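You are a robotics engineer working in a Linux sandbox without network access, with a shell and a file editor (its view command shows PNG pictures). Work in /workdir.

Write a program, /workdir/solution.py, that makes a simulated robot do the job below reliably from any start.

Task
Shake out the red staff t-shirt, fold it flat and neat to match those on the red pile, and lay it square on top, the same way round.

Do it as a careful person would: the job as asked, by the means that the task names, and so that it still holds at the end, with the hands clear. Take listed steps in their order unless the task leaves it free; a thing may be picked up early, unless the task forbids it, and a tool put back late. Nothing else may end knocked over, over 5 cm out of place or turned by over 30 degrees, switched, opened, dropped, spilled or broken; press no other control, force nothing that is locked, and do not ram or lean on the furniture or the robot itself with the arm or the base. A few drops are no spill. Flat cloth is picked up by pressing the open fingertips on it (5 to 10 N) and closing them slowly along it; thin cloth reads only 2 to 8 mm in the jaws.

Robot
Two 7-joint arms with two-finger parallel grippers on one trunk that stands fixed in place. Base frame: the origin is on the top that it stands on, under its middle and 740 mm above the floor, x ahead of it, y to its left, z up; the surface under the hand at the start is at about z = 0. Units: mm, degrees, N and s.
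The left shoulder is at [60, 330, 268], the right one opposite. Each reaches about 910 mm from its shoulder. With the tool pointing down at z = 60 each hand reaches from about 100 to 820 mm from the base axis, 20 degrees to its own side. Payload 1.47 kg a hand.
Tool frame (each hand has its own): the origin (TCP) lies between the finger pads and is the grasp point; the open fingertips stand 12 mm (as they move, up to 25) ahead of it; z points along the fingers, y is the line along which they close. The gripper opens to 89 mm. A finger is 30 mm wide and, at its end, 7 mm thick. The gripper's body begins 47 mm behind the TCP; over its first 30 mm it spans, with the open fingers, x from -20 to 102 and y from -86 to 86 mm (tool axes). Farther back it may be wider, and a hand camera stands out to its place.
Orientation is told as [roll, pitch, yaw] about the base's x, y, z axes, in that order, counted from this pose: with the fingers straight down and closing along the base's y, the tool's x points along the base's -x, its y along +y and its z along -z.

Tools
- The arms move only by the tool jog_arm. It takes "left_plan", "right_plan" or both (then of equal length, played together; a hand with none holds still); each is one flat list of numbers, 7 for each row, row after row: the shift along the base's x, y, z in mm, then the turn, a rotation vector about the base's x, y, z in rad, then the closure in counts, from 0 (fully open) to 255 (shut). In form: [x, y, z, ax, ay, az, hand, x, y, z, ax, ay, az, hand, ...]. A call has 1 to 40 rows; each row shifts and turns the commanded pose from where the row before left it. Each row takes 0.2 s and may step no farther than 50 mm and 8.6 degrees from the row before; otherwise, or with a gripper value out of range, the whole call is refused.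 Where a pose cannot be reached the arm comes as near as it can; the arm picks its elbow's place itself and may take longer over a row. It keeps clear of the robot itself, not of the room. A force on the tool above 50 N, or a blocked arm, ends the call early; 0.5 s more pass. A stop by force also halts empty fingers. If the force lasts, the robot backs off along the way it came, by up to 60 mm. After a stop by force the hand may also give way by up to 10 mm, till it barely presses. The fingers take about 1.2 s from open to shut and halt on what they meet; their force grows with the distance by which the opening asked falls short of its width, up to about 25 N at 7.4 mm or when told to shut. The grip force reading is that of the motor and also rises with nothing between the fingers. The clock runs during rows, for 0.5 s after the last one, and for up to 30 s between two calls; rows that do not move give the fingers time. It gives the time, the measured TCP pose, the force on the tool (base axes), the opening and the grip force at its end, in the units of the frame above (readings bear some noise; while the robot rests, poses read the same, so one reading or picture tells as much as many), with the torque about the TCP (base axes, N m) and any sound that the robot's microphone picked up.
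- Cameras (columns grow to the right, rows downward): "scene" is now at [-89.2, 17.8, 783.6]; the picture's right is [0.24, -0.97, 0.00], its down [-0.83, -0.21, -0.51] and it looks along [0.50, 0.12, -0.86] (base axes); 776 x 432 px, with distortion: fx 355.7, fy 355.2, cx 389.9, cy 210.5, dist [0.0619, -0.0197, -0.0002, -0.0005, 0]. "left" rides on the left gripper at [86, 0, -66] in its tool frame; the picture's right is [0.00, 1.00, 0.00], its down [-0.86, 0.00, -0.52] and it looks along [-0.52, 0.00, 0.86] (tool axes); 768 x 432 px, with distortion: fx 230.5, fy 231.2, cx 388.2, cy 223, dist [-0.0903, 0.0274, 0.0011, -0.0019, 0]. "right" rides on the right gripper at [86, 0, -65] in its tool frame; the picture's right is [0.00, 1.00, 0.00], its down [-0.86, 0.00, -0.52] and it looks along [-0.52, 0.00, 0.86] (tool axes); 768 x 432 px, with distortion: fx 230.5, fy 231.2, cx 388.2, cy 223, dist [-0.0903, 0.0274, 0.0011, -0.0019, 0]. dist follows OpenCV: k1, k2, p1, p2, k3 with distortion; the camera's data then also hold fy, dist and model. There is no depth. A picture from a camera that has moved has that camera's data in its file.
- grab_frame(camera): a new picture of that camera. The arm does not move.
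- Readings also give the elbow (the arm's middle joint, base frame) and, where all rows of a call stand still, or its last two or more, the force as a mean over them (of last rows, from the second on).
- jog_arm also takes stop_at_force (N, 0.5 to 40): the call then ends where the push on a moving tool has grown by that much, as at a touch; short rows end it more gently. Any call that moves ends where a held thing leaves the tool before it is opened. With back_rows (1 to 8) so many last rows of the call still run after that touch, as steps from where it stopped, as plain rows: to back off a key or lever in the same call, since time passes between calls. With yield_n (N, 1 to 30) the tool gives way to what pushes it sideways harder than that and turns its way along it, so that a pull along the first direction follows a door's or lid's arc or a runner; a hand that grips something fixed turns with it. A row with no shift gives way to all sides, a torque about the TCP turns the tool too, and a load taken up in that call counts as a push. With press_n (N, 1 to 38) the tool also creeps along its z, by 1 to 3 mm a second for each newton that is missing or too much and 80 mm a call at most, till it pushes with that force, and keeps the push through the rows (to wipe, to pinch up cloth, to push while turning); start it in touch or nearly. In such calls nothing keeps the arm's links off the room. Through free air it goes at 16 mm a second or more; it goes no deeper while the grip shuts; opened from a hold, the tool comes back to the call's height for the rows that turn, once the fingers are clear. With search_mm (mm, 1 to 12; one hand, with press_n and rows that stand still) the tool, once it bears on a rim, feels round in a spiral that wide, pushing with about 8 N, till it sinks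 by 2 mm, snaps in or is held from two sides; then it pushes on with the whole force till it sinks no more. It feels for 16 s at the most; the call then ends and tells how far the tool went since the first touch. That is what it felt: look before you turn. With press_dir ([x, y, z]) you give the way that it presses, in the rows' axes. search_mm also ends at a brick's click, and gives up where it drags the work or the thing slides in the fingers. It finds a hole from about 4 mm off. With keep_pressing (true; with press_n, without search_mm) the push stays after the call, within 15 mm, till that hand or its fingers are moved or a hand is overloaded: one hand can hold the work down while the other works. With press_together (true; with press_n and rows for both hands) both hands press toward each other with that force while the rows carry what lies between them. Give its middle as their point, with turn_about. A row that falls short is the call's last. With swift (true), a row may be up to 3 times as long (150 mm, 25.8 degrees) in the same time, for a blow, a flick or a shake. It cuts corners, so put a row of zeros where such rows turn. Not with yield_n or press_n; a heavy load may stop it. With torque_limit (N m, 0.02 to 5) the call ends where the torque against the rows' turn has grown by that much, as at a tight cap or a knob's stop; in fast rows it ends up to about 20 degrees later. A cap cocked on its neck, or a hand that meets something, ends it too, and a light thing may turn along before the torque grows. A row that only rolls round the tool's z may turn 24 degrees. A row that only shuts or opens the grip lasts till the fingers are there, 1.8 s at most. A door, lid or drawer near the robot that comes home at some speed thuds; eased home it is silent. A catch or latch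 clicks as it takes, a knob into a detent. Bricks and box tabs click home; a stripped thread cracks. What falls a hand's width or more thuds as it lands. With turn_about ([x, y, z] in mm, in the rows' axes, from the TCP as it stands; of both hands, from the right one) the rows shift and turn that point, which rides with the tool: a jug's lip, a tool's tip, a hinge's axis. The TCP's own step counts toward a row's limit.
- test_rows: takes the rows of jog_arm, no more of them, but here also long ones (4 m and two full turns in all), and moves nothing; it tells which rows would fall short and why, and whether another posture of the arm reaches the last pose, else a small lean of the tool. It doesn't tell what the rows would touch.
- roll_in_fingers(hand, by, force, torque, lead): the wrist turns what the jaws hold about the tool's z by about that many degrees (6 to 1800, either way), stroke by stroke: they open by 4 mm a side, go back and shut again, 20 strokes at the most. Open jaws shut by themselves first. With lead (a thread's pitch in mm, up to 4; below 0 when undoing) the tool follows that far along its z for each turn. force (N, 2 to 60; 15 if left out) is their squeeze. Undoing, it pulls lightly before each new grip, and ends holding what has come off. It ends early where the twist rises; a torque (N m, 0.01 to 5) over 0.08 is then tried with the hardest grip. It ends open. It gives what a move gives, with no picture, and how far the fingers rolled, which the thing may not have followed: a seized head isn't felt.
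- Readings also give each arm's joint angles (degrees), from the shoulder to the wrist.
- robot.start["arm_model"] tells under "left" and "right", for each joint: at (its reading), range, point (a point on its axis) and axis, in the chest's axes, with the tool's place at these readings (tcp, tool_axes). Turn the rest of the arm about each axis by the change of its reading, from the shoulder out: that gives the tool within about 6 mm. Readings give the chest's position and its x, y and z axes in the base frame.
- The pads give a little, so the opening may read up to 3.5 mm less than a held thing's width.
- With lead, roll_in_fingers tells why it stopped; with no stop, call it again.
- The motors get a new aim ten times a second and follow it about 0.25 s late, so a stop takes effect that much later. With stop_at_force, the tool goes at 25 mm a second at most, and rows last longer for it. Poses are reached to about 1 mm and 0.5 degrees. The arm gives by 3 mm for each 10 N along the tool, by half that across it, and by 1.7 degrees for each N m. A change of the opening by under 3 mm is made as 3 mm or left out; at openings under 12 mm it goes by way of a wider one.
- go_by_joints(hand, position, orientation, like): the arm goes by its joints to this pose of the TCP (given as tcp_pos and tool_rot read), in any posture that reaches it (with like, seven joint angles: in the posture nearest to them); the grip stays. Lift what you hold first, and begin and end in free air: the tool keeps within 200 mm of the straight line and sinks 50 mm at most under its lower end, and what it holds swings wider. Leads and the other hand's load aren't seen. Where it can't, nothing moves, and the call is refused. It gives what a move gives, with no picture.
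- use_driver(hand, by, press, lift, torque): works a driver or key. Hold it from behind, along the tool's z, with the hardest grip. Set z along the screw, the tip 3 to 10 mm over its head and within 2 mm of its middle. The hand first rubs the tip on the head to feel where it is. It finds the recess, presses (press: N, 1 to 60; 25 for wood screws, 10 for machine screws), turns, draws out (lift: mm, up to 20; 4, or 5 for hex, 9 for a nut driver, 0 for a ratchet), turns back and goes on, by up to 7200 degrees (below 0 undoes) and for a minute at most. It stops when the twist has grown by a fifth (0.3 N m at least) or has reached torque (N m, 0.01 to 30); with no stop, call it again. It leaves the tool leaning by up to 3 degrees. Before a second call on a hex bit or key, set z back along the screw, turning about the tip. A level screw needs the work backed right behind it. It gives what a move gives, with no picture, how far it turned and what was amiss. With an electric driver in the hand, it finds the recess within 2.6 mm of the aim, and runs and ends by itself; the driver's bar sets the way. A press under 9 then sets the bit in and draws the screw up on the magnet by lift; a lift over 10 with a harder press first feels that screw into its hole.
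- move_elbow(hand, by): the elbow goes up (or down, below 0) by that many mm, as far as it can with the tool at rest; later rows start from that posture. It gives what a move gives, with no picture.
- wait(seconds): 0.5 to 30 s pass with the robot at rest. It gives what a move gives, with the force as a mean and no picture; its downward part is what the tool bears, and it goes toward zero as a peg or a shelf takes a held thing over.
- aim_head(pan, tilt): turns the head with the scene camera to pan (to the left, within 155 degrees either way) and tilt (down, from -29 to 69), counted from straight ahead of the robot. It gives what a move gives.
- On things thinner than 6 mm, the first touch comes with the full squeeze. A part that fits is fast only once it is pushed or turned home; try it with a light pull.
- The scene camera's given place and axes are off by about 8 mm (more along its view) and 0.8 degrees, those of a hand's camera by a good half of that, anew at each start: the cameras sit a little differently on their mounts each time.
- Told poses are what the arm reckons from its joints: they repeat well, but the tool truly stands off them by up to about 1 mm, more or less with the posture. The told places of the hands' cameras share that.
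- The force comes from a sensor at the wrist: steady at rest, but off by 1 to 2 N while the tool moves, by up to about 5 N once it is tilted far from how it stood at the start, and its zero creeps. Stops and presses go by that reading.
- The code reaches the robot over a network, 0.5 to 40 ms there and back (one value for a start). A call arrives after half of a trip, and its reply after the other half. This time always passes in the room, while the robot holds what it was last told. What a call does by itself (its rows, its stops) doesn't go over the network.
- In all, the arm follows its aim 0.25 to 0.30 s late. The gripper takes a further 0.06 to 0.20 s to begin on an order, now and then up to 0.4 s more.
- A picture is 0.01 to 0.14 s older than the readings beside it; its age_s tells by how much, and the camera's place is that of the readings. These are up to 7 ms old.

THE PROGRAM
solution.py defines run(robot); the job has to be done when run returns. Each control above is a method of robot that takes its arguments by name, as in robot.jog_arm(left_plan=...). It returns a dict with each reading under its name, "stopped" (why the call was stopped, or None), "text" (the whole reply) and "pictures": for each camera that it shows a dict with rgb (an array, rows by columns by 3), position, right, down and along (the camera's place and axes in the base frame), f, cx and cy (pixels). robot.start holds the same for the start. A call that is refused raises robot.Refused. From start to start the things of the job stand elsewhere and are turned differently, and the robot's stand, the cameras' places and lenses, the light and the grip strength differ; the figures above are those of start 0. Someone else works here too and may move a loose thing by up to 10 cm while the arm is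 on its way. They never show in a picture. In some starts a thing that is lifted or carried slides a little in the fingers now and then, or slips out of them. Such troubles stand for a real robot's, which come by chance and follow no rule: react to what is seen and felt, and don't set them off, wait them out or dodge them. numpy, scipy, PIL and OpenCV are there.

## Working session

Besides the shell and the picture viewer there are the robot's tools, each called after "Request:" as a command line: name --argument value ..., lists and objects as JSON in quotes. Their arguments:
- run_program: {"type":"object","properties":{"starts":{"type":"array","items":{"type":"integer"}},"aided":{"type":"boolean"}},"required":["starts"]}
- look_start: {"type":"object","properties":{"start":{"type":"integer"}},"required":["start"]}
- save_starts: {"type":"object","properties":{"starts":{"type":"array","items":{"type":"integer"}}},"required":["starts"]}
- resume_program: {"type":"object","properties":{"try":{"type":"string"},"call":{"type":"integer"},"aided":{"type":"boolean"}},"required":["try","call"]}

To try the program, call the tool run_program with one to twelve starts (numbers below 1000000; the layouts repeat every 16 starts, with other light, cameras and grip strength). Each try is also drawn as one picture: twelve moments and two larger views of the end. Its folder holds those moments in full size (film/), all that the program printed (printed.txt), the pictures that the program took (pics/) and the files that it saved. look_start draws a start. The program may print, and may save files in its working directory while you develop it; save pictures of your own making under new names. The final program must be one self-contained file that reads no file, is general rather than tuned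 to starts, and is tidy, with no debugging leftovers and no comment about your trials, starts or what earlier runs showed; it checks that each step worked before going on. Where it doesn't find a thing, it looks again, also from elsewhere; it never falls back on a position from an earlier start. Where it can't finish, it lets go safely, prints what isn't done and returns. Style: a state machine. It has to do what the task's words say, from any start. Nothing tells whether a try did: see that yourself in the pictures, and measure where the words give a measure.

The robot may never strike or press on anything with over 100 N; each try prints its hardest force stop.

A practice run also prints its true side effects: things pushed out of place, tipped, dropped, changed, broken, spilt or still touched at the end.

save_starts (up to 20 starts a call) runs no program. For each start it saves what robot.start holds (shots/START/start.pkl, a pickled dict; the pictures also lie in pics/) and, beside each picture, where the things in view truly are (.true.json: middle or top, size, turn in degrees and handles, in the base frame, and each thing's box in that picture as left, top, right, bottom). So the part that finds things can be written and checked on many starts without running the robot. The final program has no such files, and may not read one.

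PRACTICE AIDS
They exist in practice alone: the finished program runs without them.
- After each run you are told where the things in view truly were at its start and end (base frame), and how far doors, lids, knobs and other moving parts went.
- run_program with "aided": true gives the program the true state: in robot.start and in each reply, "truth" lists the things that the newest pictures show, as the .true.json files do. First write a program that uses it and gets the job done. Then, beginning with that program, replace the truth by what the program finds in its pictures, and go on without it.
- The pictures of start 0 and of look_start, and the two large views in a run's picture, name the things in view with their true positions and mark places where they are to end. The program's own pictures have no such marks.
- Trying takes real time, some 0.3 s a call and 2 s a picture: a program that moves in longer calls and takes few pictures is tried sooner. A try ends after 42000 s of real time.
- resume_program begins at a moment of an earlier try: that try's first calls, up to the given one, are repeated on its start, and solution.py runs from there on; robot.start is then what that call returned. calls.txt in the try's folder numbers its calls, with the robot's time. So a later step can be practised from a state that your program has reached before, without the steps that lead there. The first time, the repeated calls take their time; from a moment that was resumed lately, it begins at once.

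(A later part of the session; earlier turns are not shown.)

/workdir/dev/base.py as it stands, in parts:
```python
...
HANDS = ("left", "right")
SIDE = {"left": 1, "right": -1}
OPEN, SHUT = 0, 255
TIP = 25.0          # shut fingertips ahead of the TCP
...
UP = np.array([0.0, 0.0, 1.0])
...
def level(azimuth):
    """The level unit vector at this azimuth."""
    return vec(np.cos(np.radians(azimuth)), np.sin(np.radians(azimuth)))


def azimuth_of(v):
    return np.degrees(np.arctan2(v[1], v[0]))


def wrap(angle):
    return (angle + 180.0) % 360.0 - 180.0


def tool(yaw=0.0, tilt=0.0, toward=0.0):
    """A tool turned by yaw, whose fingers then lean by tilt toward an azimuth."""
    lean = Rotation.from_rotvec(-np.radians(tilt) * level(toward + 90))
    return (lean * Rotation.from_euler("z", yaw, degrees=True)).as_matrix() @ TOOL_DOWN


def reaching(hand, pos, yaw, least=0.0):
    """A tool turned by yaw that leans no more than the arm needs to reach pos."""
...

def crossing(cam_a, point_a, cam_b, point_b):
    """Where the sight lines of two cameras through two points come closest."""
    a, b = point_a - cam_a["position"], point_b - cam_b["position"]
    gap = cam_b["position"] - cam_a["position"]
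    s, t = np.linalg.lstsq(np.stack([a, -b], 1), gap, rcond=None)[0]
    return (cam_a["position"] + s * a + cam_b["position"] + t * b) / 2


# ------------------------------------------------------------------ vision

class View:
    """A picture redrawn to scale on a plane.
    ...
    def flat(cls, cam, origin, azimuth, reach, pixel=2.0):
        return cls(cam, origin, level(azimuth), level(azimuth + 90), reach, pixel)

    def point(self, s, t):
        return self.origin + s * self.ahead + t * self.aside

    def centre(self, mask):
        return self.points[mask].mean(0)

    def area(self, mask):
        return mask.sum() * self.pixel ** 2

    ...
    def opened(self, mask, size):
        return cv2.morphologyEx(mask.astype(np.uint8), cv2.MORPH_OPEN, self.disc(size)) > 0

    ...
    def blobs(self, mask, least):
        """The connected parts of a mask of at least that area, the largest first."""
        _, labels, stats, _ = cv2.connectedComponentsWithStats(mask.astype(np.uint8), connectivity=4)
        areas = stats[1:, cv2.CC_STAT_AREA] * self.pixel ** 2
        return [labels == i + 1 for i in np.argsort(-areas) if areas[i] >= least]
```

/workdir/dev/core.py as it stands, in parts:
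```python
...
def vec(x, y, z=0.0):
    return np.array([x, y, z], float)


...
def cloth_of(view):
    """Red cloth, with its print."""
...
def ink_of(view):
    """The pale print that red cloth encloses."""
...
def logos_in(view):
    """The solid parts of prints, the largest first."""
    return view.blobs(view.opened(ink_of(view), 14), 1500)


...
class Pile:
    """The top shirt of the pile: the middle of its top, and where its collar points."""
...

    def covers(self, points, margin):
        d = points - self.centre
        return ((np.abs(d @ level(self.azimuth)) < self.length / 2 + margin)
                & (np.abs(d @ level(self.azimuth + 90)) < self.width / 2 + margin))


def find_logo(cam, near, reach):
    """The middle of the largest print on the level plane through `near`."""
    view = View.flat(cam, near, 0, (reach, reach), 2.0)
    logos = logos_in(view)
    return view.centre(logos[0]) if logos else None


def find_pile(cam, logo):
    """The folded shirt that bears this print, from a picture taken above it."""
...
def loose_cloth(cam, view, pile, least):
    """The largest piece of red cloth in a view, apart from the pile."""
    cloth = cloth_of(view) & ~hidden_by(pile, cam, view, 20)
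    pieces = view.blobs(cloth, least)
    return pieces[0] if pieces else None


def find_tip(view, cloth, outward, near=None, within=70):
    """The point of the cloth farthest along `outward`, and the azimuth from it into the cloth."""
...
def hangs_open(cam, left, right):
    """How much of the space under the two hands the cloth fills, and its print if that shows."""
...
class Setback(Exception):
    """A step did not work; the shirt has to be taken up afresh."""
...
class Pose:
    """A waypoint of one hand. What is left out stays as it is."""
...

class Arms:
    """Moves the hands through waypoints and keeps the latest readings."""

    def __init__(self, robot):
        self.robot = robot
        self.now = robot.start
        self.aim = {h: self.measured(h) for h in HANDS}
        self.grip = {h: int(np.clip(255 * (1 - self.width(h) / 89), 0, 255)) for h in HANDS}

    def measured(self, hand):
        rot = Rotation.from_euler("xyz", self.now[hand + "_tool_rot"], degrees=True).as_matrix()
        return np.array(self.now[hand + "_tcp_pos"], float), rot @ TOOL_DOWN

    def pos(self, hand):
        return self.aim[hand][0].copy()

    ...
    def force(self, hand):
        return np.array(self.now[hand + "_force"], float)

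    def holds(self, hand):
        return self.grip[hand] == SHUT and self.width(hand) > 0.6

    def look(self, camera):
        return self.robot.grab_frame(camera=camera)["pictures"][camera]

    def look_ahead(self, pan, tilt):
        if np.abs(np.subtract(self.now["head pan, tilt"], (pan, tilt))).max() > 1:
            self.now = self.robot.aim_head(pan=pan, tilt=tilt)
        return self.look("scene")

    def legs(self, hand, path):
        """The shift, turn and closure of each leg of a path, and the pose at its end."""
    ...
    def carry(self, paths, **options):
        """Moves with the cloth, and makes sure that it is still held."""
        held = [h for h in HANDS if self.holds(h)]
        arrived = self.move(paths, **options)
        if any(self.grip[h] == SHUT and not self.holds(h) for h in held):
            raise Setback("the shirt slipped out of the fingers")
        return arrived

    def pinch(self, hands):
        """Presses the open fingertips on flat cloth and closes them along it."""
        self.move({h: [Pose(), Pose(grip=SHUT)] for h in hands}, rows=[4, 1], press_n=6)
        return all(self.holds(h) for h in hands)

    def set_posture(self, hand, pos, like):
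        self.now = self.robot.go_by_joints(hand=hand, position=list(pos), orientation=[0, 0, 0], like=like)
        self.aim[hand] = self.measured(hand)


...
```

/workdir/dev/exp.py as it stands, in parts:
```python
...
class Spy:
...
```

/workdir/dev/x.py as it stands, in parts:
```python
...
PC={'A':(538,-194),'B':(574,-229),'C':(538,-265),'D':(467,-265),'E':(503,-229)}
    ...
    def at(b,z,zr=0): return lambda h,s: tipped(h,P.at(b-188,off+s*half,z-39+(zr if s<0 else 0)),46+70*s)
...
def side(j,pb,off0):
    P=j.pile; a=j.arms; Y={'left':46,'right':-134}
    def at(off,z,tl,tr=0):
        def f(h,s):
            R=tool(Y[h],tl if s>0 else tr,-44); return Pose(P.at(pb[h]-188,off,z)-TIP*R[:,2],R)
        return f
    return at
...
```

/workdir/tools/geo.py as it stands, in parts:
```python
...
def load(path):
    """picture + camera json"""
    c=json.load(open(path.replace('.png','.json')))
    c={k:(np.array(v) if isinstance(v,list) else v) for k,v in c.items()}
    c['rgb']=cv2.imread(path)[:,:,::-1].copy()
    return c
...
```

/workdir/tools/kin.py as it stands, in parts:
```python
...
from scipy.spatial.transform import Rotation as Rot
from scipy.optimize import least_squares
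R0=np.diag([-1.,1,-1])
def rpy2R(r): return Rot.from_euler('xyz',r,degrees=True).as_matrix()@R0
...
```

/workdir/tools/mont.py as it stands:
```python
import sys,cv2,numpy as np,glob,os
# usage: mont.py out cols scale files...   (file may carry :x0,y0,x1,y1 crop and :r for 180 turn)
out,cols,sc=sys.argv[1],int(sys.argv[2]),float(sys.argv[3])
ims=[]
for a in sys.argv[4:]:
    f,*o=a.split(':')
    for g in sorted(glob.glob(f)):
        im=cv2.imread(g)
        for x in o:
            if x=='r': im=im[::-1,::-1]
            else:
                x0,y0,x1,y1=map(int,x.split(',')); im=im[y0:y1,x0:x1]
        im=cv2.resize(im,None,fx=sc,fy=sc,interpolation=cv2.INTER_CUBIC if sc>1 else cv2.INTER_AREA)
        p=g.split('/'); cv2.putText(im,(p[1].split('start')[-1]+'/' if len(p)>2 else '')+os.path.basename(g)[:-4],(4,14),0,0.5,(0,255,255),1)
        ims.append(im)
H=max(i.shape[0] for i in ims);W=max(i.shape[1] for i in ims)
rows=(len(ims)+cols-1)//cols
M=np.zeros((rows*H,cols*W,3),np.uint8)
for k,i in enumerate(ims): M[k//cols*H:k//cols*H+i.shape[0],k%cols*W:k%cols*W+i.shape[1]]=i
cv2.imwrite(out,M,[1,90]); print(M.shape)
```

```bash
cd /workdir; cat tools/geo.py | head -30; cat tools/lib0.py | sed -n 1,30p; cat dev/mk.py; cat > /tmp/h.py <<'E'
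import sys,glob,json; sys.path[:0]=['/workdir/tools','/workdir/dev']
from geo import load
from x import *
LAY={**{k:'A' for k in (0,4,5,6,7,8,11,14,15)},1:'B',12:'B',2:'C',3:'D',9:'D',13:'D',10:'E'}
for s in (0,1,2,3,4,5,6,7,9,10,11,12):
    t=[x for x in json.load(open(glob.glob(f'shots/{s}/pics/*scene*.true.json')[0]))['things'] if x['name'].startswith('red')][0]
    c=np.array(t['centre']); P=Pile(vec(*PC[LAY[s]],39),226.,352,277,None)
    f=sorted(glob.glob(f'runs/012_start{s}/pics/*_right.png'))[3]; cam=load(f)
    v=View.flat(cam,vec(380,0,55),0,(300,400),3.0); h=loose_cloth(cam,v,P,8000); m=v.centre(h)
    away=azimuth_of(m-P.centre)
    print(s,(m-c)[:2].round(),'away',round(away),'neck',round(azimuth_of(np.array(t['neck'])-c)),'ext',round(((v.points[h]-m)@level(away)).max()),'area',v.area(h),'cam',(cam['position']-c).round())
E
python /tmp/h.py; grep -h -c "left the tool" runs/01[12]*/log.txt | tr '\n' ' '; grep -h -B2 "left the tool" runs/012*/log.txt | cut -c1-200 | head -30
```

```text
import numpy as np, cv2, json, pickle
def load(path):
    """picture + camera json"""
    c=json.load(open(path.replace('.png','.json')))
    c={k:(np.array(v) if isinstance(v,list) else v) for k,v in c.items()}
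    c['rgb']=cv2.imread(path)[:,:,::-1].copy()
    return c
def project(c,P):
    P=np.asarray(P,float); d=P-c['position']
    x=d@c['right']; y=d@c['down']; z=d@c['along']
    zz=np.where(z>1,z,1)
    x=x/zz; y=y/zz
    k1,k2,p1,p2,k3=c['dist']
    r2=x*x+y*y
    g=1+k1*r2+k2*r2*r2+k3*r2**3
    xd=x*g+2*p1*x*y+p2*(r2+2*x*x); yd=y*g+p1*(r2+2*y*y)+2*p2*x*y
    u=c['f']*xd+c['cx']; v=c['fy']*yd+c['cy']
    lim=2.2 if k1>0 else 6.0
    bad=(z<=1)|(r2>lim)
    return np.stack([np.where(bad,-1e4,u),np.where(bad,-1e4,v)],-1)
def rays(c,uv):
    uv=np.asarray(uv,float).reshape(-1,1,2)
    K=np.array([[c['f'],0,c['cx']],[0,c['fy'],c['cy']],[0,0,1]])
    n=cv2.undistortPointsIter(uv,K,np.array(c['dist'],float),None,None,(3,50,1e-8)).reshape(-1,2)
    d=n[:,:1]*c['right']+n[:,1:]*c['down']+c['along']
    return d/np.linalg.norm(d,axis=1,keepdims=True)
def onplane(c,uv,z=0):
    d=rays(c,uv); t=(z-c['position'][2])/d[:,2]
    return c['position']+t[:,None]*d
def ortho(c,z=0,x0=-400,x1=900,y0=-800,y1=800,s=0.7,grid=True):
import numpy as np, json, time
from scipy.spatial.transform import Rotation as Rot
R0=np.diag([-1.,1,-1])
def rpy2R(r): return Rot.from_euler('xyz',r,degrees=True).as_matrix()@R0
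def R2rpy(R): return Rot.from_matrix(R@R0.T).as_euler('xyz',degrees=True)
_log=None
def log(*a):
    global _log
    if _log is None: _log=open('log.txt','a',buffering=1)
    print(*a,file=_log)
class Bot:
    def __init__(s,robot):
        s.r=robot; s.last=robot.start; s.t0=time.time()
        s.grip={h:(0 if robot.start[h+'_width']>60 else 255) for h in('left','right')}
        s.cmd={}
    def mpos(s,h): return np.array(s.last[h+'_tcp_pos'],float)
    def mR(s,h): return rpy2R(s.last[h+'_tool_rot'])
    def pos(s,h): return s.cmd[h][0].copy() if h in s.cmd else s.mpos(h)
    def R(s,h): return s.cmd[h][1].copy() if h in s.cmd else s.mR(h)
    def rep(s,tag=''):
        l=s.last
        log(f"[{tag}] t={l['time']} real={time.time()-s.t0:.0f} stop={l['stopped']}")
        for h in('left','right'):
            log('   ',h[0],l[h+'_tcp_pos'],l[h+'_tool_rot'],'F',l[h+'_force'],'w',l[h+'_width'],'gf',l[h+'_gripper_force'],'q',l[h+'_joint angles'])
    def truth(s,d=None):
        t=(d or s.last).get('truth')
        if not t: return None
        if isinstance(t,dict): t=t.get('things',t)
        for x in t:
            if x['name'].startswith('red'): return x
# joins the parts
import sys
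parts=sys.argv[1:] or ['base','see']
open('/workdir/dev/core.py','w').write(''.join(open(f'/workdir/dev/{p}.py').read() for p in parts))
0 [-8.  2.] away 125 neck 96 ext 101 area 30303.0 cam [-105.    2.  327.]
1 [-15.   6.] away 120 neck 115 ext 104 area 33201.0 cam [-87.  11. 326.]
2 [-7.  4.] away 127 neck 99 ext 107 area 34047.0 cam [-76.  12. 326.]
3 [-6.  3.] away 126 neck 96 ext 106 area 33516.0 cam [-89.   7. 327.]
4 [-6.  9.] away 126 neck 107 ext 105 area 33480.0 cam [-100.   -2.  327.]
5 [-10.  10.] away 125 neck 96 ext 103 area 32049.0 cam [-104.    6.  327.]
6 [-12.   1.] away 135 neck 129 ext 100 area 32868.0 cam [-80.  10. 326.]
7 [-9.  9.] away 132 neck 113 ext 96 area 29322.0 cam [-105.   -0.  327.]
9 [-5.  2.] away 124 neck 106 ext 108 area 35154.0 cam [-83. -13. 327.]
10 [-12.   1.] away 121 neck 112 ext 100 area 31239.0 cam [-89.   2. 327.]
11 [-9.  0.] away 129 neck 108 ext 103 area 32544.0 cam [-87.  -0. 327.]
12 [-16.   6.] away 128 neck 124 ext 104 area 34047.0 cam [-79.  -8. 326.]
0 0 0 0 0 0 0 0 1 0 0 1 0 0 0 1 0 0 == second_corner
jog t=36.9 L[298, 102, 247][0, 0, -30] F[0.0, -0.7, 0.3] w6.4 R[400, -250, 479][7, -7, 0] F[-0.2, 0.7, -0.9] w6.4 
jog t=39.2 L[191, 237, 522][0, 0, 0] F[0.4, 0.1, -1.3] w6.1 R[193, -298, 575][0, 0, 0] F[-0.1, 0.5, 0.3] w0.0 stopped in row 10 (right hand): the held thing left the tool; the commanded pose is now th
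--
== second_corner
jog t=32.6 L[298, 101, 247][0, 0, -35] F[0.4, -0.6, 0.1] w8.3 R[399, -250, 480][8, -7, 0] F[0.0, 0.5, -1.4] w3.2 
jog t=34.6 L[231, 233, 528][1, 1, 0] F[0.0, -0.2, -1.2] w8.0 R[232, -295, 581][0, 0, 0] F[0.0, 0.2, 0.0] w0.9 stopped in row 8 (right hand): the held thing left the tool; the commanded pose is now the
--
== second_corner
jog t=40.3 L[300, 101, 247][0, 0, -27] F[0.1, -0.3, -0.2] w8.5 R[400, -249, 479][7, -7, -1] F[-0.2, 0.6, -1.4] w7.2 
jog t=42.6 L[193, 221, 545][0, 0, 0] F[0.0, -0.1, -1.1] w7.9 R[194, -280, 596][0, 0, 0] F[-0.2, 0.3, -0.3] w0.0 stopped in row 10 (right hand): the held thing left the tool; the commanded pose is now 
```

```bash
cd /workdir; cp -r dev dev_v1; python - <<'E'
import re
b=open('dev/base.py').read()
b=b.replace("from scipy.spatial.transform import Rotation","from scipy.optimize import least_squares\nfrom scipy.spatial.transform import Rotation")
old=b[b.index("def crossing("):b.index("# ------------------------------------------------------------------ vision")]
new='''def axes_of(cam):
    return np.stack([cam["right"], cam["down"], cam["along"]], 1)


def remounted(cam, error):
    """The camera, turned by error[:3] and shifted by error[3:] in its own axes."""
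    right, down, along = (axes_of(cam) @ Rotation.from_rotvec(error[:3]).as_matrix()).T
    return {**cam, "right": right, "down": down, "along": along,
            "position": cam["position"] + axes_of(cam) @ error[3:]}


def mount_error(cams, marks, height):
    """How a hand camera sits off its mount, from where it saw one mark of known height."""
    usual = np.array([0.005, 0.005, 0.005, 3.0, 3.0, 6.0])
    sights = [axes_of(cam).T @ (mark - cam["position"]) for cam, mark in zip(cams, marks)]

    def misfit(error):
        spots = []
        for cam, sight in zip(cams, sights):
            cam = remounted(cam, error)
            ray = axes_of(cam) @ sight
            spots.append(cam["position"] + ray * (height - cam["position"][2]) / ray[2])
        return np.concatenate([(spots - np.mean(spots, 0)).ravel(), error / usual])
    return least_squares(misfit, np.zeros(6), x_scale=usual).x


'''
b=b.replace(old,new)
open('dev/base.py','w').write(b)

s=open('dev/see.py').read()
s=s.replace('''    def covers(self, points, margin):''','''    def place_of(self, point):
        """How far a point lies toward the collar and toward the left hand's side."""
        d = point - self.centre
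        return d @ level(self.azimuth), d @ level(self.azimuth - 90)

    def covers(self, points, margin):''')
s+='''

def lowest_tip(cam, pile, top, aside, reach, bias=0.0):
    """The tip of cloth that hangs lowest in the upright plane through `top`, and its lowest point.

    With a bias, tips that lie farther along `aside` count as lower.
    """
    view = View(cam, vec(top[0], top[1], top[2] / 2), UP, aside, (top[2] / 2, reach), 3.0)
    cloth = loose_cloth(cam, view, pile, 8000)
    if cloth is None:
        return None
    points = view.points[view.opened(cloth, 9)]
    depth = bias * (points @ aside) - points[:, 2]
    return points[depth > depth.max() - 4].mean(0), points[:, 2].min()


def print_slant(view, logo):
    """By how many degrees the lines of a print are turned from the view's rows."""
    ink = view.points[ink_of(view)] - logo
    ink = ink[(np.abs(ink @ view.aside) < 110) & (np.abs(ink @ view.ahead) < 80)]

    def sharpness(angle):
        rows = ink @ level(azimuth_of(view.ahead) + angle)
        counts = np.histogram(rows, np.arange(-110, 111))[0].astype(np.float32)
        return np.sum(cv2.GaussianBlur(counts[None], (0, 0), 2.0) ** 2)
    return max(np.arange(-12, 12.1, 0.5), key=sharpness)
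'''
open('dev/see.py','w').write(s)

a=open('dev/arms.py').read()
a=a.replace('''        self.aim = {h: self.measured(h) for h in HANDS}
''','''        self.aim = {h: self.measured(h) for h in HANDS}
        self.mount_errors = {}
''')
a=a.replace('''        return self.robot.grab_frame(camera=camera)["pictures"][camera]
''','''        cam = self.robot.grab_frame(camera=camera)["pictures"][camera]
        return remounted(cam, self.mount_errors.get(camera, np.zeros(6)))
''')
a=a.replace('''class Arms:''','''def fingertips(at, rot):
    """The waypoint that brings the shut fingertips to a point."""
    return Pose(at - TIP * rot[:, 2], rot)


def camera_over(point, yaw):
    """The waypoint that brings an upright hand's camera to a point."""
    return Pose(point + 86 * level(yaw) - 66 * UP, tool(yaw))


class Arms:''')
a=a.replace('''    def set_posture(''','''    def feel_height(self, hand):
        """Lets the shut fingertips sink onto what lies under them. Gives its height."""
        self.move({hand: Pose()}, rows=3, press_n=3)
        return self.pos(hand)[2] - TIP

    def set_posture(''')
open('dev/arms.py','w').write(a)
E
cat > dev/job.py <<'E'


# ----------------------------------------------------------------- the job

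PARK = {"left": vec(280, 330, 380), "right": vec(330, -420, 380)}
ELBOW_OUT = [50, -45, -25, 122, -18, 100, -150]
TABLE_GAZE = (0, 55)
CURTAIN_GAZE = (0, 36)
BEFORE_PINCH = 27.0     # height of the TCP over flat cloth at which open fingertips are about to touch it


def note(*a): pass


class Job:
    """Each state is a method that returns the next state."""

    def __init__(self, robot):
        self.arms = Arms(robot)
        self.pile = None
        self.span = None
        self.corner_tries = 0

    # ---- shared steps

    def both(self, waypoints, **options):
        """Carries the shirt along waypoints(hand, side)."""
        return self.arms.carry({h: waypoints(h, SIDE[h]) for h in HANDS}, **options)

    def park(self):
        self.arms.move({h: Pose(PARK[h], tool(), OPEN) for h in HANDS})

    def let_go(self, away, grip=120):
        arms = self.arms
        arms.move({h: [Pose(grip=grip), Pose(arms.pos(h) + away)] for h in HANDS})

    def stretch(self, most, pull=2.5):
        """Parts the hands until the cloth between them is taut. Gives their distance."""
        arms = self.arms
        line = arms.pos("left") - arms.pos("right")
        span = np.linalg.norm(line)
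        line /= span

        def tension():
            return (arms.force("right") - arms.force("left")) @ line / 2
        while span < most and tension() < pull:
            step = 14 if tension() > 0.6 or 370 < span < 480 else 30
            span += step
            self.both(lambda h, s: Pose(arms.pos(h) + s * step / 2 * line))
        return span

    # ---- finding the pile

    def survey(self):
        """Finds the pile, feels its height, and learns on it how the right hand's camera sits."""
        arms = self.arms
        for hand in HANDS:
            if abs(arms.now[hand + "_joint angles"][0] - ELBOW_OUT[0]) > 50:
                arms.set_posture(hand, PARK[hand], ELBOW_OUT)
        self.park()
        cam = arms.look_ahead(*TABLE_GAZE)
        rough = find_pile(cam, find_logo(cam, vec(450, -50, 35), 500))
        note("rough", rough)
        cams = []
        for along, across, up, turn in ((0, 110, 340, 90), (-130, 0, 300, 0), (-60, -60, 300, -90), (-60, 20, 200, 45)):
            arms.move({"right": camera_over(rough.at(along, across, up), wrap(rough.azimuth) + turn)})
            cams.append(arms.look("right"))
        arms.move({"right": Pose(rough.at(0, 0, 55), grip=SHUT)})
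        height = arms.feel_height("right")
        arms.move({"right": Pose(rough.at(0, 0, 250), tool(), OPEN)})
        near = vec(*rough.logo[:2], height)
        marks = [find_logo(cam, near, 150) for cam in cams]
        arms.mount_errors["right"] = error = mount_error(cams, marks, height)
        cam = remounted(cams[0], error)
        self.pile = find_pile(cam, find_logo(cam, near, 150))
        note("pile", self.pile, "marks", np.round(marks, 1).tolist(), "error", np.round(error * [57, 57, 57, 1, 1, 1], 2))
        return self.grab

    # ---- opening the shirt

    def find_heap(self, cam):
        """The middle of the loose shirt, and a spot halfway to its rim on the side away from the pile."""
        view = View.flat(cam, vec(380, 0, 55), 0, (300, 400), 3.0)
        heap = loose_cloth(cam, view, self.pile, 8000)
        if heap is None:
            raise Setback("the shirt is not in sight")
        middle = view.centre(heap)
        away = level(azimuth_of(middle - self.pile.centre) - 6)
        return middle, middle + 0.55 * ((view.points[heap] - middle) @ away).max() * away

    def grab(self):
        """Takes the heap by its top."""
        arms = self.arms
        middle, _ = self.find_heap(arms.look_ahead(*TABLE_GAZE))
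        for height in (98, 65, 35):
            arms.move({"right": Pose(vec(middle[0], middle[1], 300), tool(0, -5), OPEN)})
            middle, spot = self.find_heap(arms.look("right"))
            note("heap", middle.round(), spot.round())
            arms.move({"right": [Pose(vec(*spot[:2], 200), tool()), Pose(vec(*spot[:2], height)), Pose(grip=SHUT)]})
            if arms.holds("right"):
                return self.first_corner
        raise Setback("the heap could not be gripped")

    def take_tip(self, hand, tip, outward):
        """Looks closely at a tip of the cloth that lies on the table, and pinches it."""
        arms = self.arms
        inward = outward + 180
        for _ in range(2):
            arms.carry({hand: Pose(tip + 20 * level(inward) + 120 * UP, tool(np.clip(wrap(inward), -35, 35)), 80)})
            view = View.flat(arms.look(hand), tip, 0, (130, 130), 1.5)
            found = find_tip(view, cloth_of(view), outward, tip)
            if found is None:
                break
            tip, inward = found
            note("tip", tip.round(), round(inward))
            spot = vec(*(tip + 22 * level(inward))[:2], BEFORE_PINCH)
            arms.carry({hand: [Pose(spot + 40 * UP, tool(np.clip(wrap(inward), -35, 35))), Pose(spot)]})
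            if arms.pinch([hand]):
                return
        raise Setback("a corner could not be pinched")

    def trailing_tip(self, outward):
        """The tip of the cloth on the table that lies farthest toward that azimuth."""
        cam = self.arms.look_ahead(*TABLE_GAZE)
        view = View.flat(cam, vec(330, 0, 5), 0, (210, 230), 2.0)
        cloth = loose_cloth(cam, view, self.pile, 2000)
        found = None if cloth is None else find_tip(view, cloth, outward)
        if found is None:
            raise Setback("no corner came to lie on the table")
        note("trailing", found[0].round(), round(found[1]))
        return found[0]

    def first_corner(self):
        """The shirt hangs from the right hand. Its lowest tip is drawn over the table for the left to take."""
        arms, heading = self.arms, -48
        top = vec(290, 40, 800)
        arms.carry({"right": [Pose(vec(300, 50, 450)), Pose(top, tool(0, 70, 45)), Pose()],
                    "left": [Pose(vec(260, 400, 300)), Pose(vec(260, 400, 150), tool(0, 50, -80), 80), Pose()]},
                   rows=[1, 1, 3])
        found = lowest_tip(arms.look("left"), self.pile, top + vec(15, 15), level(0), 200)
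        if found is None:
            raise Setback("the shirt does not hang from the hand")
        length = top[2] - found[1]
        note("hang", found[0].round(), round(length))
        start = vec(225, 85, length + 15)
        end = start + 370 * level(heading) - 225 * UP
        arms.carry({"right": [Pose(start + 40 * UP, tool(0, 50, 45)), Pose(start, tool(0, 45, 45)), Pose(end, tool(0, 10, 45))],
                    "left": [Pose(vec(280, 350, 250), tool()), Pose(), Pose()]})
        self.take_tip("left", self.trailing_tip(heading + 180), heading + 180)
        self.span = length - 100
        arms.carry({"left": Pose(vec(300, 100, 250)), "right": Pose(vec(400, -220, 480))})
        self.corner_tries = 0
        return self.second_corner

    def second_corner(self):
        """The shirt hangs stretched between the hands. The right one changes over to its lowest tip."""
        arms, span = self.arms, self.span

        def curtain(x, left_y, z, raised):
            ends = {"left": vec(x, left_y, z), "right": vec(x, left_y - np.sqrt(span ** 2 - raised ** 2), z + raised)}
            return {h: Pose(ends[h], reaching(h, ends[h], 0)) for h in HANDS}
        raised = 50
        arms.carry(curtain(440, span / 2, 620, raised))
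        span = self.stretch(820) - 15
        left = arms.pos("left")
        found = lowest_tip(arms.look_ahead(*CURTAIN_GAZE), self.pile, vec(425, 0, 700), level(90), 450, bias=0.6)
        if found is None:
            raise Setback("the shirt does not hang between the hands")
        tip, lowest = found
        depth, aside = left[2] - tip[2], np.clip(left[1] - tip[1], 120, 300)
        note("curtain", round(span), tip.round(), round(lowest), "depth", round(depth))
        path = [curtain(x, aside, depth + z, raised) for x, z in ((240, 90), (195, 30), (260, -10), (520, -200))]
        self.both(lambda h, s: [poses[h] for poses in path])
        tip = self.trailing_tip(155)
        drop = self.pile.at(0, 0, 100)
        arms.carry({"right": [Pose(drop), Pose(grip=60), Pose(drop + vec(-40, 0, 130))]})
        self.take_tip("right", tip, 155)
        self.corner_tries += 1
        return self.shake_out

    def shake_out(self):
        """Holds the shirt up, shakes it, and sees whether it hangs by its hem."""
        arms = self.arms
        arms.carry({"left": [Pose(vec(400, 200, 350), tool(40, 10)), Pose(vec(330, 178, 760), tool(70, 55))],
                    "right": [Pose(vec(330, -130, 350), tool(-40, 10)), Pose(vec(330, -178, 760), tool(-70, 55))]})
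        self.span = self.stretch(470)
        up = {h: arms.pos(h) for h in HANDS}
        self.both(lambda h, s: [Pose(up[h] - 110 * UP), Pose(), Pose(up[h]), Pose()] * 2, step=150, swift=True)
        fill, front = hangs_open(arms.look_ahead(*CURTAIN_GAZE), up["left"], up["right"])
        note("open", round(self.span), round(fill, 2), front)
        if self.span < 470 and fill > 0.9 and front:
            return self.spread
        if self.corner_tries >= 4:
            raise Setback("the shirt would not hang open")
        self.span -= 10
        return self.second_corner

    # ---- folding

    def abreast(self, middle, half, turn, path, **options):
        """Carries the shirt along the pile's length, one hand on each side of the line `middle`.

        The path gives (along, up) of the fingertips: once for both, or the left's and then the right's.
        """
        def waypoints(hand, side):
            places = [p[:2] if hand == "left" else p[-2:] for p in path]
            tips = [self.pile.at(along, middle + side * half, up) for along, up in places]
            yaw = wrap(self.pile.azimuth + 180) + side * turn
            return [fingertips(tip, reaching(hand, tip + TIP * UP, yaw)) for tip in tips]
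        self.both(waypoints, **options)

    def look_down(self, along, across):
        """A picture of the shirt from above. The left hand waits beside it."""
        pile, yaw = self.pile, wrap(self.pile.azimuth + 90)
        self.arms.move({"right": camera_over(pile.at(along, across, 330), yaw),
                        "left": Pose(pile.at(-110, 430, 170))})
        return self.arms.look("right")

    def pinch_pair(self, spots, yaws, grip):
        arms = self.arms
        arms.move({h: [Pose(vec(*spots[h][:2], 200), tool(yaws[h]), grip), Pose(spots[h] + BEFORE_PINCH * UP)] for h in HANDS})
        if not arms.pinch(HANDS):
            raise Setback("the spread shirt could not be pinched")

    def spread(self):
        """Lays the shirt face up, half on the pile, with its top tucked under and its hem over the table's edge."""
        table = -self.pile.centre[2]
        self.abreast(129, self.span / 2 - 4, 70,
                     [(7, 660), (17, 616), (152, 481), (127, 446), (-298, 61, -298, 81), (-323, 30 + table, -323, 21)], step=40)
        self.let_go(120 * UP, 100)
        return self.fold_in_half

    def fold_in_half(self):
        """Lifts the shirt by its waist and lays it down doubled, with the chest on top."""
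        pile, table = self.pile, -self.pile.centre[2]
        view = View.flat(self.look_down(0, 170), pile.at(10, 129), pile.azimuth, (200, 220), 1.5)
        logos = logos_in(view)
        if not logos:
            raise Setback("the spread shirt does not show its print")
        logo = view.centre(logos[0])
        slant = print_slant(view, logo)
        along, across = pile.place_of(logo)
        note("spread logo", round(along), round(across), "slant", slant)
        waist = along - 124
        skew = 200 * np.tan(np.radians(slant))
        self.pinch_pair({"left": pile.at(waist + skew, across + 198, table), "right": pile.at(waist - skew, across - 208)},
                        {h: wrap(pile.azimuth + 180) + 90 * SIDE[h] for h in HANDS}, 110)
        self.abreast(110, 200, 90, [(-38, 160), (62, 400)])
        self.abreast(110, 215, 90, [(62, 400)])
        half = self.stretch(480, pull=1.8) / 2 - 3
        note("half", round(half))
        self.abreast(110, half, 90,
                     [(197, 401), (197, 356, 192, 356), (167, 311, 132, 311), (-103, 46, -138, 46), (-163, 16 + table, -163, 16)], step=35)
        self.let_go(100 * UP - 30 * level(pile.azimuth))
        return self.fold_sides

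    def fold_sides(self):
        """Lifts the doubled shirt along one side's fold, and lays it on the pile, the other side tucked under."""
        arms, pile, table = self.arms, self.pile, -self.pile.centre[2]
        cam = self.look_down(-10, 240)
        logo = find_logo(cam, pile.at(-60, 115, 8), 120)
        if logo is None:
            raise Setback("the doubled shirt does not show its print")
        line = pile.place_of(logo)[1] + 136
        view = View.flat(cam, pile.at(0, line, table + 10), pile.azimuth, (260, 12), 1.5)
        cloth = view.s[view.blobs(view.opened(view.red, 6), 0)[0]]
        ends = {"left": cloth.min() + 30, "right": min(cloth.max() - 25, cloth.min() + 272)}
        note("sheet logo", np.round(pile.place_of(logo)), "ends", round(cloth.min()), round(cloth.max()))
        yaws = {"left": wrap(pile.azimuth + 180), "right": wrap(pile.azimuth)}
        self.pinch_pair({h: pile.at(ends[h], line, table + 7) for h in HANDS}, yaws, 85)
        along = {"left": -129, "right": -129 + ends["right"] - ends["left"]}

        def sideways(path, **options):
            self.both(lambda h, s: [fingertips(pile.at(along[h], across, up), tool(yaws[h], leans[s < 0], pile.azimuth + 90))
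                                    for across, up, *leans in path], **options)
        sideways([(200, 200, 10, 0), (130, 450, 40, 0), (200, 540, 50, 0)])
        arms.look("right")
        arms.look_ahead(-10, 40)
        sideways([(95, 540, 50, 0), (73, 483, 50, 0), (-90, 358, 55, 0), (-197, 253, 60, 0)], step=35)
        sideways([(-132, 248, 60, 0), (74, 88, 35, 20), (122, 18, 30, 30)], step=35)
        self.let_go(60 * UP + 50 * level(pile.azimuth - 90), 150)
        return self.inspect

    def inspect(self):
        pile = self.pile
        self.arms.move({"left": Pose(pile.at(-150, 400, 250), tool(46), OPEN),
                        "right": Pose(pile.at(60, 200, 250), grip=OPEN)})
        self.arms.move({"right": camera_over(pile.at(0, 110, 360), wrap(pile.azimuth + 90))})
        self.arms.look("right")
        self.arms.move({"right": camera_over(pile.at(-150, 0, 300), wrap(pile.azimuth))})
        self.arms.look("right")
        self.park()
        self.arms.look_ahead(-15, 52)
E
python dev/mk.py base see arms job
cat > solution.py <<'E'
import sys
sys.path[:0]=['/workdir/dev','/workdir/tools']
import core
from x import *
core.note=log
class Fake:
    """collects the legs of the fold stage as long rows"""
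    def __init__(s,a): s.a=a; s.rows={h:[] for h in HANDS}; s.names=[]
    def move(s,paths,**k):
        a=s.a; plans={h:a.legs(h,p if isinstance(p,list) else [p]) for h,p in paths.items()}
        n=len(next(iter(plans.values()))[0])
        for h in HANDS:
            if h in plans:
                s.rows[h]+=[[*x,*w,0] for x,w,g in plans[h][0]]; a.aim[h]=plans[h][1]
            else: s.rows[h]+=[[0]*7]*n
        return True
def run(robot):
    j=Job(Spy(robot)); j.survey(); a=j.arms; P=j.pile; table=-P.centre[2]
    t=[x for x in robot.start['truth'] if x['name'].startswith('folded')] if isinstance(robot.start['truth'],list) else [x for x in robot.start['truth']['things'] if x['name'].startswith('folded')]
    t=max(t,key=lambda x:x['centre'][2])
    print('true pile in own axes',np.round(P.place_of(np.array(t['centre'])),1),'az',round(P.azimuth-90-t['yaw'],1),'z',round(P.centre[2],1),'size',round(P.length),round(P.width),'logo',np.round(P.place_of(P.logo),1))
    def test(name,fn):
        keep=dict(a.aim); f=Fake(a); mv=a.move; a.move=f.move; fn(); a.move=mv; a.aim=keep
        r=robot.test_rows(**{h+'_plan':[float(x) for r in f.rows[h] for x in r] for h in HANDS})
        log(name,r['text']); print(name,r['text'][:420].replace('\n',' '))
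    a.move({'left':Pose(vec(330,195,760),tool(70,55)),'right':Pose(vec(330,-195,760),tool(-70,55))})
    j.span=395
    test('spread',lambda:j.abreast(129,193,70,[(7, 660), (17, 616), (152, 481), (127, 446), (-298, 61, -298, 81), (-323, 30 + table, -323, 21)]))
    j.abreast(110,228,90,[(0,400)])
    test('half',lambda:j.abreast(110,228,90,[(-100,-10,-100,20),(-38,160),(62,400),(197, 401), (197, 356, 192, 356), (167, 311, 132, 311), (-103, 46, -138, 46), (-163, 16 + table, -163, 16)]))
    yaws={'left':46,'right':-134}; along={'left':-129,'right':112}
    def sideways(path): j.both(lambda h, s: [fingertips(P.at(along[h], across, up), tool(yaws[h], leans[s < 0], P.azimuth + 90)) for across, up, *leans in path])
    sideways([(250,250,0,0)])
    test('side',lambda:sideways([(253,-30,0,0),(200, 200, 10, 0), (130, 450, 40, 0), (200, 540, 50, 0),(95, 540, 50, 0), (73, 483, 50, 0), (-90, 358, 55, 0), (-197, 253, 60, 0),(-132, 248, 60, 0), (74, 88, 35, 20), (122, 18, 30, 30)]))
    a.move({'left':Pose(vec(260,400,300),tool()),'right':Pose(vec(300,50,450),tool())})
    test('first',lambda:a.move({'right':[Pose(vec(290,40,800),tool(0,70,45)),Pose(vec(225,85,690),tool(0,50,45)),Pose(vec(225,85,650),tool(0,45,45)),Pose(vec(472,-190,420),tool(0,10,45))],'left':[Pose(vec(260, 400, 150), tool(0, 50, -80)),Pose(vec(280,350,250),tool()),Pose(),Pose()]}))
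    def cur(x,ly,z,span=610):
        e={"left": vec(x, ly, z), "right": vec(x, ly-span, z + 50)}; return {h: Pose(e[h], reaching(h, e[h], 0)) for h in HANDS}
    path=[cur(440,305,620),cur(240,200,480),cur(195,200,420),cur(260,200,380),cur(520,200,190)]
    test('curtain',lambda:a.move({h:[p[h] for p in path] for h in HANDS}))
E
```

```text
(no output)
```

Request:
run_program --starts '[0,1,2,3,9,10]' --aided true

```text
start 0: the program ran to its end; ended at 35 s after 23 calls; force stops 0; side effects: none; picture: runs/021_start0/film.png
truly, at the start (base frame, mm): red staff t-shirt middle [350.0, 86.0, 46.0], its own corners (two of the hem, then the upper outer ends) [[355.0, -21.0, 2.0], [357.0, 16.0, 1.0], [428.0, 18.0, 30.0], [416.0, 12.0, 4.0]], the middle of its top edge [344.0, 148.0, 80.0], 12% lying open; folded staff t-shirt middle [538.0, -194.0, 29.0], turned 136.0 degrees; folded staff t-shirt middle [537.0, -201.0, 9.0], turned 134.0 degrees
truly, at the end (base frame, mm): red staff t-shirt middle [350.0, 86.0, 46.0], its own corners (two of the hem, then the upper outer ends) [[355.0, -21.0, 2.0], [357.0, 16.0, 1.0], [428.0, 18.0, 30.0], [416.0, 12.0, 4.0]], the middle of its top edge [344.0, 148.0, 80.0], 12% lying open; tea board middle [-35.0, 559.0, 11.0], turned 135.0 degrees
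true pile in own axes [ 5.  -3.4] az 0.9 z 61.3 size 324 258 logo [-67.6  -1.7]
spread every row is in reach
half every row is in reach
side right hand would fall short: row 4, 5 (row 4: the arm is stretched; short by 7.0 mm and 0.0 degrees; another posture of the arm reaches the last pose)
first every row is in reach
curtain every row is in reach

start 1: the program ran to its end; ended at 36 s after 23 calls; force stops 0; side effects: none; picture: runs/021_start1/film.png
truly, at the start (base frame, mm): red staff t-shirt middle [433.0, 37.0, 46.0], its own corners (two of the hem, then the upper outer ends) [[473.0, -62.0, 2.0], [463.0, -27.0, 1.0], [530.0, -2.0, 30.0], [519.0, -12.0, 4.0]], the middle of its top edge [406.0, 94.0, 79.0], 12% lying open; folded staff t-shirt middle [574.0, -229.0, 29.0], turned 136.0 degrees; folded staff t-shirt middle [573.0, -236.0, 9.0], turned 134.0 degrees; laundry basket middle [322.0, -499.0, 45.0], turned 135.0 degrees
truly, at the end (base frame, mm): red staff t-shirt middle [433.0, 37.0, 46.0], its own corners (two of the hem, then the upper outer ends) [[473.0, -62.0, 2.0], [463.0, -27.0, 1.0], [530.0, -2.0, 30.0], [519.0, -12.0, 4.0]], the middle of its top edge [406.0, 94.0, 79.0], 12% lying open; tea board middle [0.0, 523.0, 11.0], turned 135.0 degrees
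true pile in own axes [ 4.  -3.7] az 0.5 z 61.7 size 328 261 logo [-68.9  -1.7]
spread every row is in reach
half every row is in reach
side left hand would fall short: row 8, 9 (row 8: the arm is stretched; short by 95.0 mm and 3.0 degrees; another posture of the arm reaches the last pose) right hand would fall short: row 4, 5, 6 (row 4: the arm is stretched; short by 13.0 mm and 0.0 degrees; another posture of the arm reaches the last pose)
first every row is in reach
curtain every row is in reach

start 2: the program ran to its end; ended at 34 s after 23 calls; force stops 0; side effects: none; picture: runs/021_start2/film.png
truly, at the start (base frame, mm): red staff t-shirt middle [337.0, 5.0, 46.0], its own corners (two of the hem, then the upper outer ends) [[350.0, -101.0, 2.0], [349.0, -64.0, 1.0], [420.0, -58.0, 30.0], [408.0, -65.0, 4.0]], the middle of its top edge [327.0, 66.0, 80.0], 12% lying open; folded staff t-shirt middle [538.0, -265.0, 29.0], turned 136.0 degrees; folded staff t-shirt middle [537.0, -272.0, 9.0], turned 134.0 degrees
truly, at the end (base frame, mm): red staff t-shirt middle [337.0, 5.0, 46.0], its own corners (two of the hem, then the upper outer ends) [[350.0, -101.0, 2.0], [349.0, -64.0, 1.0], [420.0, -58.0, 30.0], [408.0, -65.0, 4.0]], the middle of its top edge [327.0, 66.0, 80.0], 12% lying open; tea board middle [-35.0, 488.0, 11.0], turned 135.0 degrees
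true pile in own axes [ 7.  -3.7] az 0.8 z 62.0 size 333 266 logo [-69.1  -2.5]
spread every row is in reach
half every row is in reach
side left hand would fall short: row 8, 9 (row 8: the arm is stretched; short by 82.0 mm and 2.0 degrees; another posture of the arm reaches the last pose) right hand would fall short: row 5 (row 5: the arm is stretched; short by 44.0 mm and 0.0 degrees; another posture of the arm reaches the last pose)
first every row is in reach
curtain every row is in reach

start 3: the program ran to its end; ended at 41 s after 24 calls; force stops 0; side effects: none; picture: runs/021_start3/film.png
truly, at the start (base frame, mm): red staff t-shirt middle [275.0, 6.0, 46.0], its own corners (two of the hem, then the upper outer ends) [[284.0, -100.0, 2.0], [285.0, -64.0, 1.0], [356.0, -60.0, 30.0], [343.0, -67.0, 4.0]], the middle of its top edge [268.0, 68.0, 80.0], 12% lying open; folded staff t-shirt middle [467.0, -265.0, 29.0], turned 136.0 degrees; folded staff t-shirt middle [467.0, -272.0, 9.0], turned 134.0 degrees; laundry basket middle [216.0, -534.0, 45.0], turned 135.0 degrees
truly, at the end (base frame, mm): red staff t-shirt middle [275.0, 6.0, 46.0], its own corners (two of the hem, then the upper outer ends) [[284.0, -100.0, 2.0], [285.0, -64.0, 1.0], [356.0, -60.0, 30.0], [343.0, -67.0, 4.0]], the middle of its top edge [268.0, 68.0, 80.0], 12% lying open
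true pile in own axes [ 5.3 -1.3] az -0.7 z 61.9 size 332 263 logo [-69.6   1.4]
spread every row is in reach
half every row is in reach
side every row is in reach
first every row is in reach
curtain every row is in reach

start 9: the program crashed; ended at 21 s after 14 calls; force stops 0; side effects: none; picture: runs/021_start9/film.png
truly, at the start (base frame, mm): red staff t-shirt middle [287.0, 7.0, 46.0], its own corners (two of the hem, then the upper outer ends) [[311.0, -97.0, 2.0], [307.0, -61.0, 1.0], [377.0, -46.0, 30.0], [365.0, -55.0, 4.0]], the middle of its top edge [270.0, 67.0, 80.0], 12% lying open; folded staff t-shirt middle [467.0, -265.0, 29.0], turned 136.0 degrees; folded staff t-shirt middle [467.0, -272.0, 9.0], turned 134.0 degrees; laundry basket middle [216.0, -534.0, 45.0], turned 135.0 degrees
truly, at the end (base frame, mm): red staff t-shirt middle [287.0, 7.0, 46.0], its own corners (two of the hem, then the upper outer ends) [[311.0, -97.0, 2.0], [307.0, -61.0, 1.0], [377.0, -46.0, 30.0], [365.0, -55.0, 4.0]], the middle of its top edge [270.0, 67.0, 80.0], 12% lying open; folded staff t-shirt middle [467.0, -265.0, 29.0], turned 136.0 degrees; folded staff t-shirt middle [467.0, -272.0, 9.0], turned 134.0 degrees; laundry basket middle [216.0, -534.0, 45.0], turned 135.0 degrees
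Traceback (most recent call last):
  File "solution.py", line 18, in run
    j=Job(Spy(robot)); j.survey(); a=j.arms; P=j.pile; table=-P.centre[2]
                       ~~~~~~~~^^
  File "/workdir/dev/core.py", line 489, in survey
    arms.mount_errors["right"] = error = mount_error(cams, marks, height)
                                         ~~~~~~~~~~~^^^^^^^^^^^^^^^^^^^^^
  File "/workdir/dev/core.py", line 82, in mount_error
    sights = [axes_of(cam).T @ (mark - cam["position"]) for cam, mark in zip(cams, marks)]
                                ~~~~~^~~~~~~~~~~~~~~~~
TypeError: unsupported operand type(s) for -: 'NoneType' and 'float'

start 10: the program ran to its end; ended at 32 s after 23 calls; force stops 0; side effects: none; picture: runs/021_start10/film.png
truly, at the start (base frame, mm): red staff t-shirt middle [352.0, 38.0, 46.0], its own corners (two of the hem, then the upper outer ends) [[388.0, -63.0, 2.0], [379.0, -27.0, 1.0], [447.0, -5.0, 30.0], [436.0, -14.0, 4.0]], the middle of its top edge [328.0, 96.0, 79.0], 12% lying open; folded staff t-shirt middle [503.0, -229.0, 29.0], turned 136.0 degrees; folded staff t-shirt middle [502.0, -236.0, 9.0], turned 134.0 degrees; laundry basket middle [251.0, -499.0, 45.0], turned 135.0 degrees
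truly, at the end (base frame, mm): red staff t-shirt middle [352.0, 38.0, 46.0], its own corners (two of the hem, then the upper outer ends) [[388.0, -63.0, 2.0], [379.0, -27.0, 1.0], [447.0, -5.0, 30.0], [436.0, -14.0, 4.0]], the middle of its top edge [328.0, 96.0, 79.0], 12% lying open
true pile in own axes [ 5.1 -2.6] az 0.4 z 62.1 size 323 258 logo [-68.3  -1.9]
spread every row is in reach
half every row is in reach
side every row is in reach
first every row is in reach
curtain every row is in reach
```

```bash
cd /workdir; cat runs/021_start10/log.txt | grep -v '  pic' | head -16 | cut -c1-330; grep -h '^pile' runs/021_start*/log.txt | cut -c1-400; grep rough runs/021_start*/log.txt | cut -c1-260; python tools/mont.py viz/a.png 4 0.5 'runs/021_start9/pics/0*[1-9]_right.png' 'runs/021_start0/pics/0*[1-9]_right.png'; ls runs/021_start9/pics
```

```text
jog t=1.7 L[279, 330, 380][0, 0, 0] F[0.1, 0.1, 0.1] w89.0 R[330, -420, 380][0, 0, 0] F[0.0, 0.0, 0.0] w89.0 
aim t=2.9 L[279, 329, 380][0, 0, 0] F[0.1, -0.1, 0.1] w89.0 R[330, -420, 380][0, 0, 0] F[0.0, 0.2, 0.2] w89.0 
rough Pile(centre=array([ 494.39096069, -224.07730103,   35.        ]), azimuth=225.90938186645508, length=348.8291015625, width=286.6788635253906, logo=array([ 554.43394716, -174.78302642,   35.        ]))
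jog t=4.8 L[279, 329, 380][0, 0, 0] F[0.0, 0.2, 0.1] w89.0 R[477, -207, 309][0, 0, -44] F[0.0, -0.3, 0.4] w89.0 
jog t=7.7 L[279, 329, 380][0, 0, 0] F[0.0, 0.1, 0.2] w89.0 R[525, -192, 269][0, 0, -134] F[0.0, -0.4, -0.1] w89.0 
jog t=10.5 L[279, 329, 380][0, 0, 0] F[0.2, 0.3, 0.1] w89.0 R[518, -162, 269][0, 0, 136] F[0.3, 0.3, 0.4] w89.0 
jog t=14.4 L[279, 329, 380][0, 0, 0] F[0.1, 0.1, 0.1] w89.0 R[523, -252, 170][0, 0, -89] F[0.0, 0.4, 0.3] w89.0 
jog t=15.9 L[279, 329, 380][0, 0, 0] F[0.0, 0.1, -0.1] w89.0 R[494, -224, 90][0, 0, -89] F[0.1, -0.1, 0.1] w0.0 
jog t=17.0 L[279, 329, 380][0, 0, 0] F[0.1, -0.1, 0.0] w89.0 R[494, -224, 87][0, 0, -89] F[0.2, -0.1, 0.4] w0.0 
jog t=19.8 L[279, 329, 380][0, 0, 0] F[0.1, 0.1, -0.1] w89.0 R[495, -223, 285][0, 0, 0] F[0.1, 0.2, 0.0] w89.0 
pile Pile(centre=array([ 504.68539429, -223.50683594,   62.1       ]), azimuth=226.42026901245117, length=323.25299072265625, width=257.6524963378906, logo=array([ 553.15546615, -175.38157977,   62.1       ])) marks [[540.8, -172.6, 62.1], [558.7, -167.3, 62.1], [560.8, -179.2, 62.1], [548.7, -173.7, 62.1]] error [ -0.72   0.09 
jog t=22.7 L[329, 194, 759][-53, -16, 78] F[-0.8, 0.3, 1.5] w89.0 R[331, -195, 760][53, -16, -78] F[-0.4, -0.4, 1.2] w89.0 
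spread every row is in reach
jog t=25.7 L[259, 8, 487][0, 0, 136] F[0.1, 0.0, 0.0] w89.0 R[586, -305, 486][10, -10, -44] F[-0.7, -0.2, 0.6] w89.0 
half every row is in reach
jog t=28.5 L[412, 42, 337][0, 0, 46] F[-0.2, -0.2, -0.2] w89.0 R[247, -132, 337][0, 0, -134] F[-0.2, 0.1, 0.2] w89.0 
pile Pile(centre=array([ 538.91137695, -188.0239563 ,   61.3       ]), azimuth=226.87788009643555, length=323.5534973144531, width=258.3319091796875, logo=array([ 586.36039001, -139.90466753,   61.3       ])) marks [[572.3, -141.5, 61.3], [587.3, -130.6, 61.3], [592.8, -138.4, 61.3], [577.5, -140.0, 61.3]] error [ -0.62   0.27   0.12   4.88   6.76 -13.23]
pile Pile(centre=array([ 574.06610107, -223.58795166,   61.7       ]), azimuth=226.46880340576172, length=328.26165771484375, width=260.72796630859375, logo=array([ 622.76352218, -174.78798218,   61.7       ])) marks [[611.6, -167.6, 61.7], [633.4, -166.3, 61.7], [630.5, -181.5, 61.7], [623.5, -168.6, 61.7]] error [-0.74  0.12  0.06 -1.15  9.48 -6.81]
pile Pile(centre=array([ 504.68539429, -223.50683594,   62.1       ]), azimuth=226.42026901245117, length=323.25299072265625, width=257.6524963378906, logo=array([ 553.15546615, -175.38157977,   62.1       ])) marks [[540.8, -172.6, 62.1], [558.7, -167.3, 62.1], [560.8, -179.2, 62.1], [548.7, -173.7, 62.1]] error [ -0.72   0.09   0.11   2.5    8.04 -10.25]
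pile Pile(centre=array([ 540.07922363, -257.38980103,   62.        ]), azimuth=226.78991317749023, length=333.3154602050781, width=265.6319885253906, logo=array([ 589.26544571, -208.72382926,   62.        ])) marks [[581.1, -207.4, 62.0], [593.7, -202.4, 62.0], [594.8, -209.4, 62.0], [589.0, -208.2, 62.0]] error [ -0.56   0.24   0.07   0.82   5.48 -11.19]
pile Pile(centre=array([ 469.85955811, -260.33706665,   61.9       ]), azimuth=225.26162338256836, length=331.76519775390625, width=263.26373291015625, logo=array([ 517.90096304, -209.90306189,   61.9       ])) marks [[509.1, -209.9, 61.9], [520.1, -203.4, 61.9], [522.8, -209.5, 61.9], [514.0, -210.1, 61.9]] error [ -0.49   0.15   0.07   2.58   4.95 -10.45]
runs/021_start0/log.txt:rough Pile(centre=array([ 508.92584229, -185.57342529,   35.        ]), azimuth=226.97493362426758, length=347.6168212890625, width=285.3309020996094, logo=array([ 568.05351171, -137.77591973,   35.        ]))
runs/021_start1/log.txt:rough Pile(centre=array([ 572.02850342, -216.78536987,   35.        ]), azimuth=227.1409034729004, length=355.4098815917969, width=292.9440002441406, logo=array([ 634.18896447, -168.82842026,   35.        ]))
runs/021_start10/log.txt:rough Pile(centre=array([ 494.39096069, -224.07730103,   35.        ]), azimuth=225.90938186645508, length=348.8291015625, width=286.6788635253906, logo=array([ 554.43394716, -174.78302642,   35.        ]))
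runs/021_start2/log.txt:rough Pile(centre=array([ 552.26043701, -247.82855225,   35.        ]), azimuth=227.2311782836914, length=351.04638671875, width=291.08880615234375, logo=array([ 611.91904048, -197.40029985,   35.        ]))
runs/021_start3/log.txt:rough Pile(centre=array([ 466.47137451, -253.54382324,   35.        ]), azimuth=227.12109756469727, length=346.3233947753906, width=285.2398681640625, logo=array([ 523.63919129, -203.07465008,   35.        ]))
runs/021_start9/log.txt:rough Pile(centre=array([ 462.96905518, -278.67584229,   35.        ]), azimuth=226.12329864501953, length=351.9467468261719, width=294.1414794921875, logo=array([ 524.06646059, -231.64451314,   35.        ]))
(432, 1536, 3)
000_left.json
000_left.png
000_right.json
000_right.png
000_scene.json
000_scene.png
003_scene.json
003_scene.png
005_right.json
005_right.png
007_right.json
007_right.png
010_right.json
010_right.png
012_right.json
012_right.png
```

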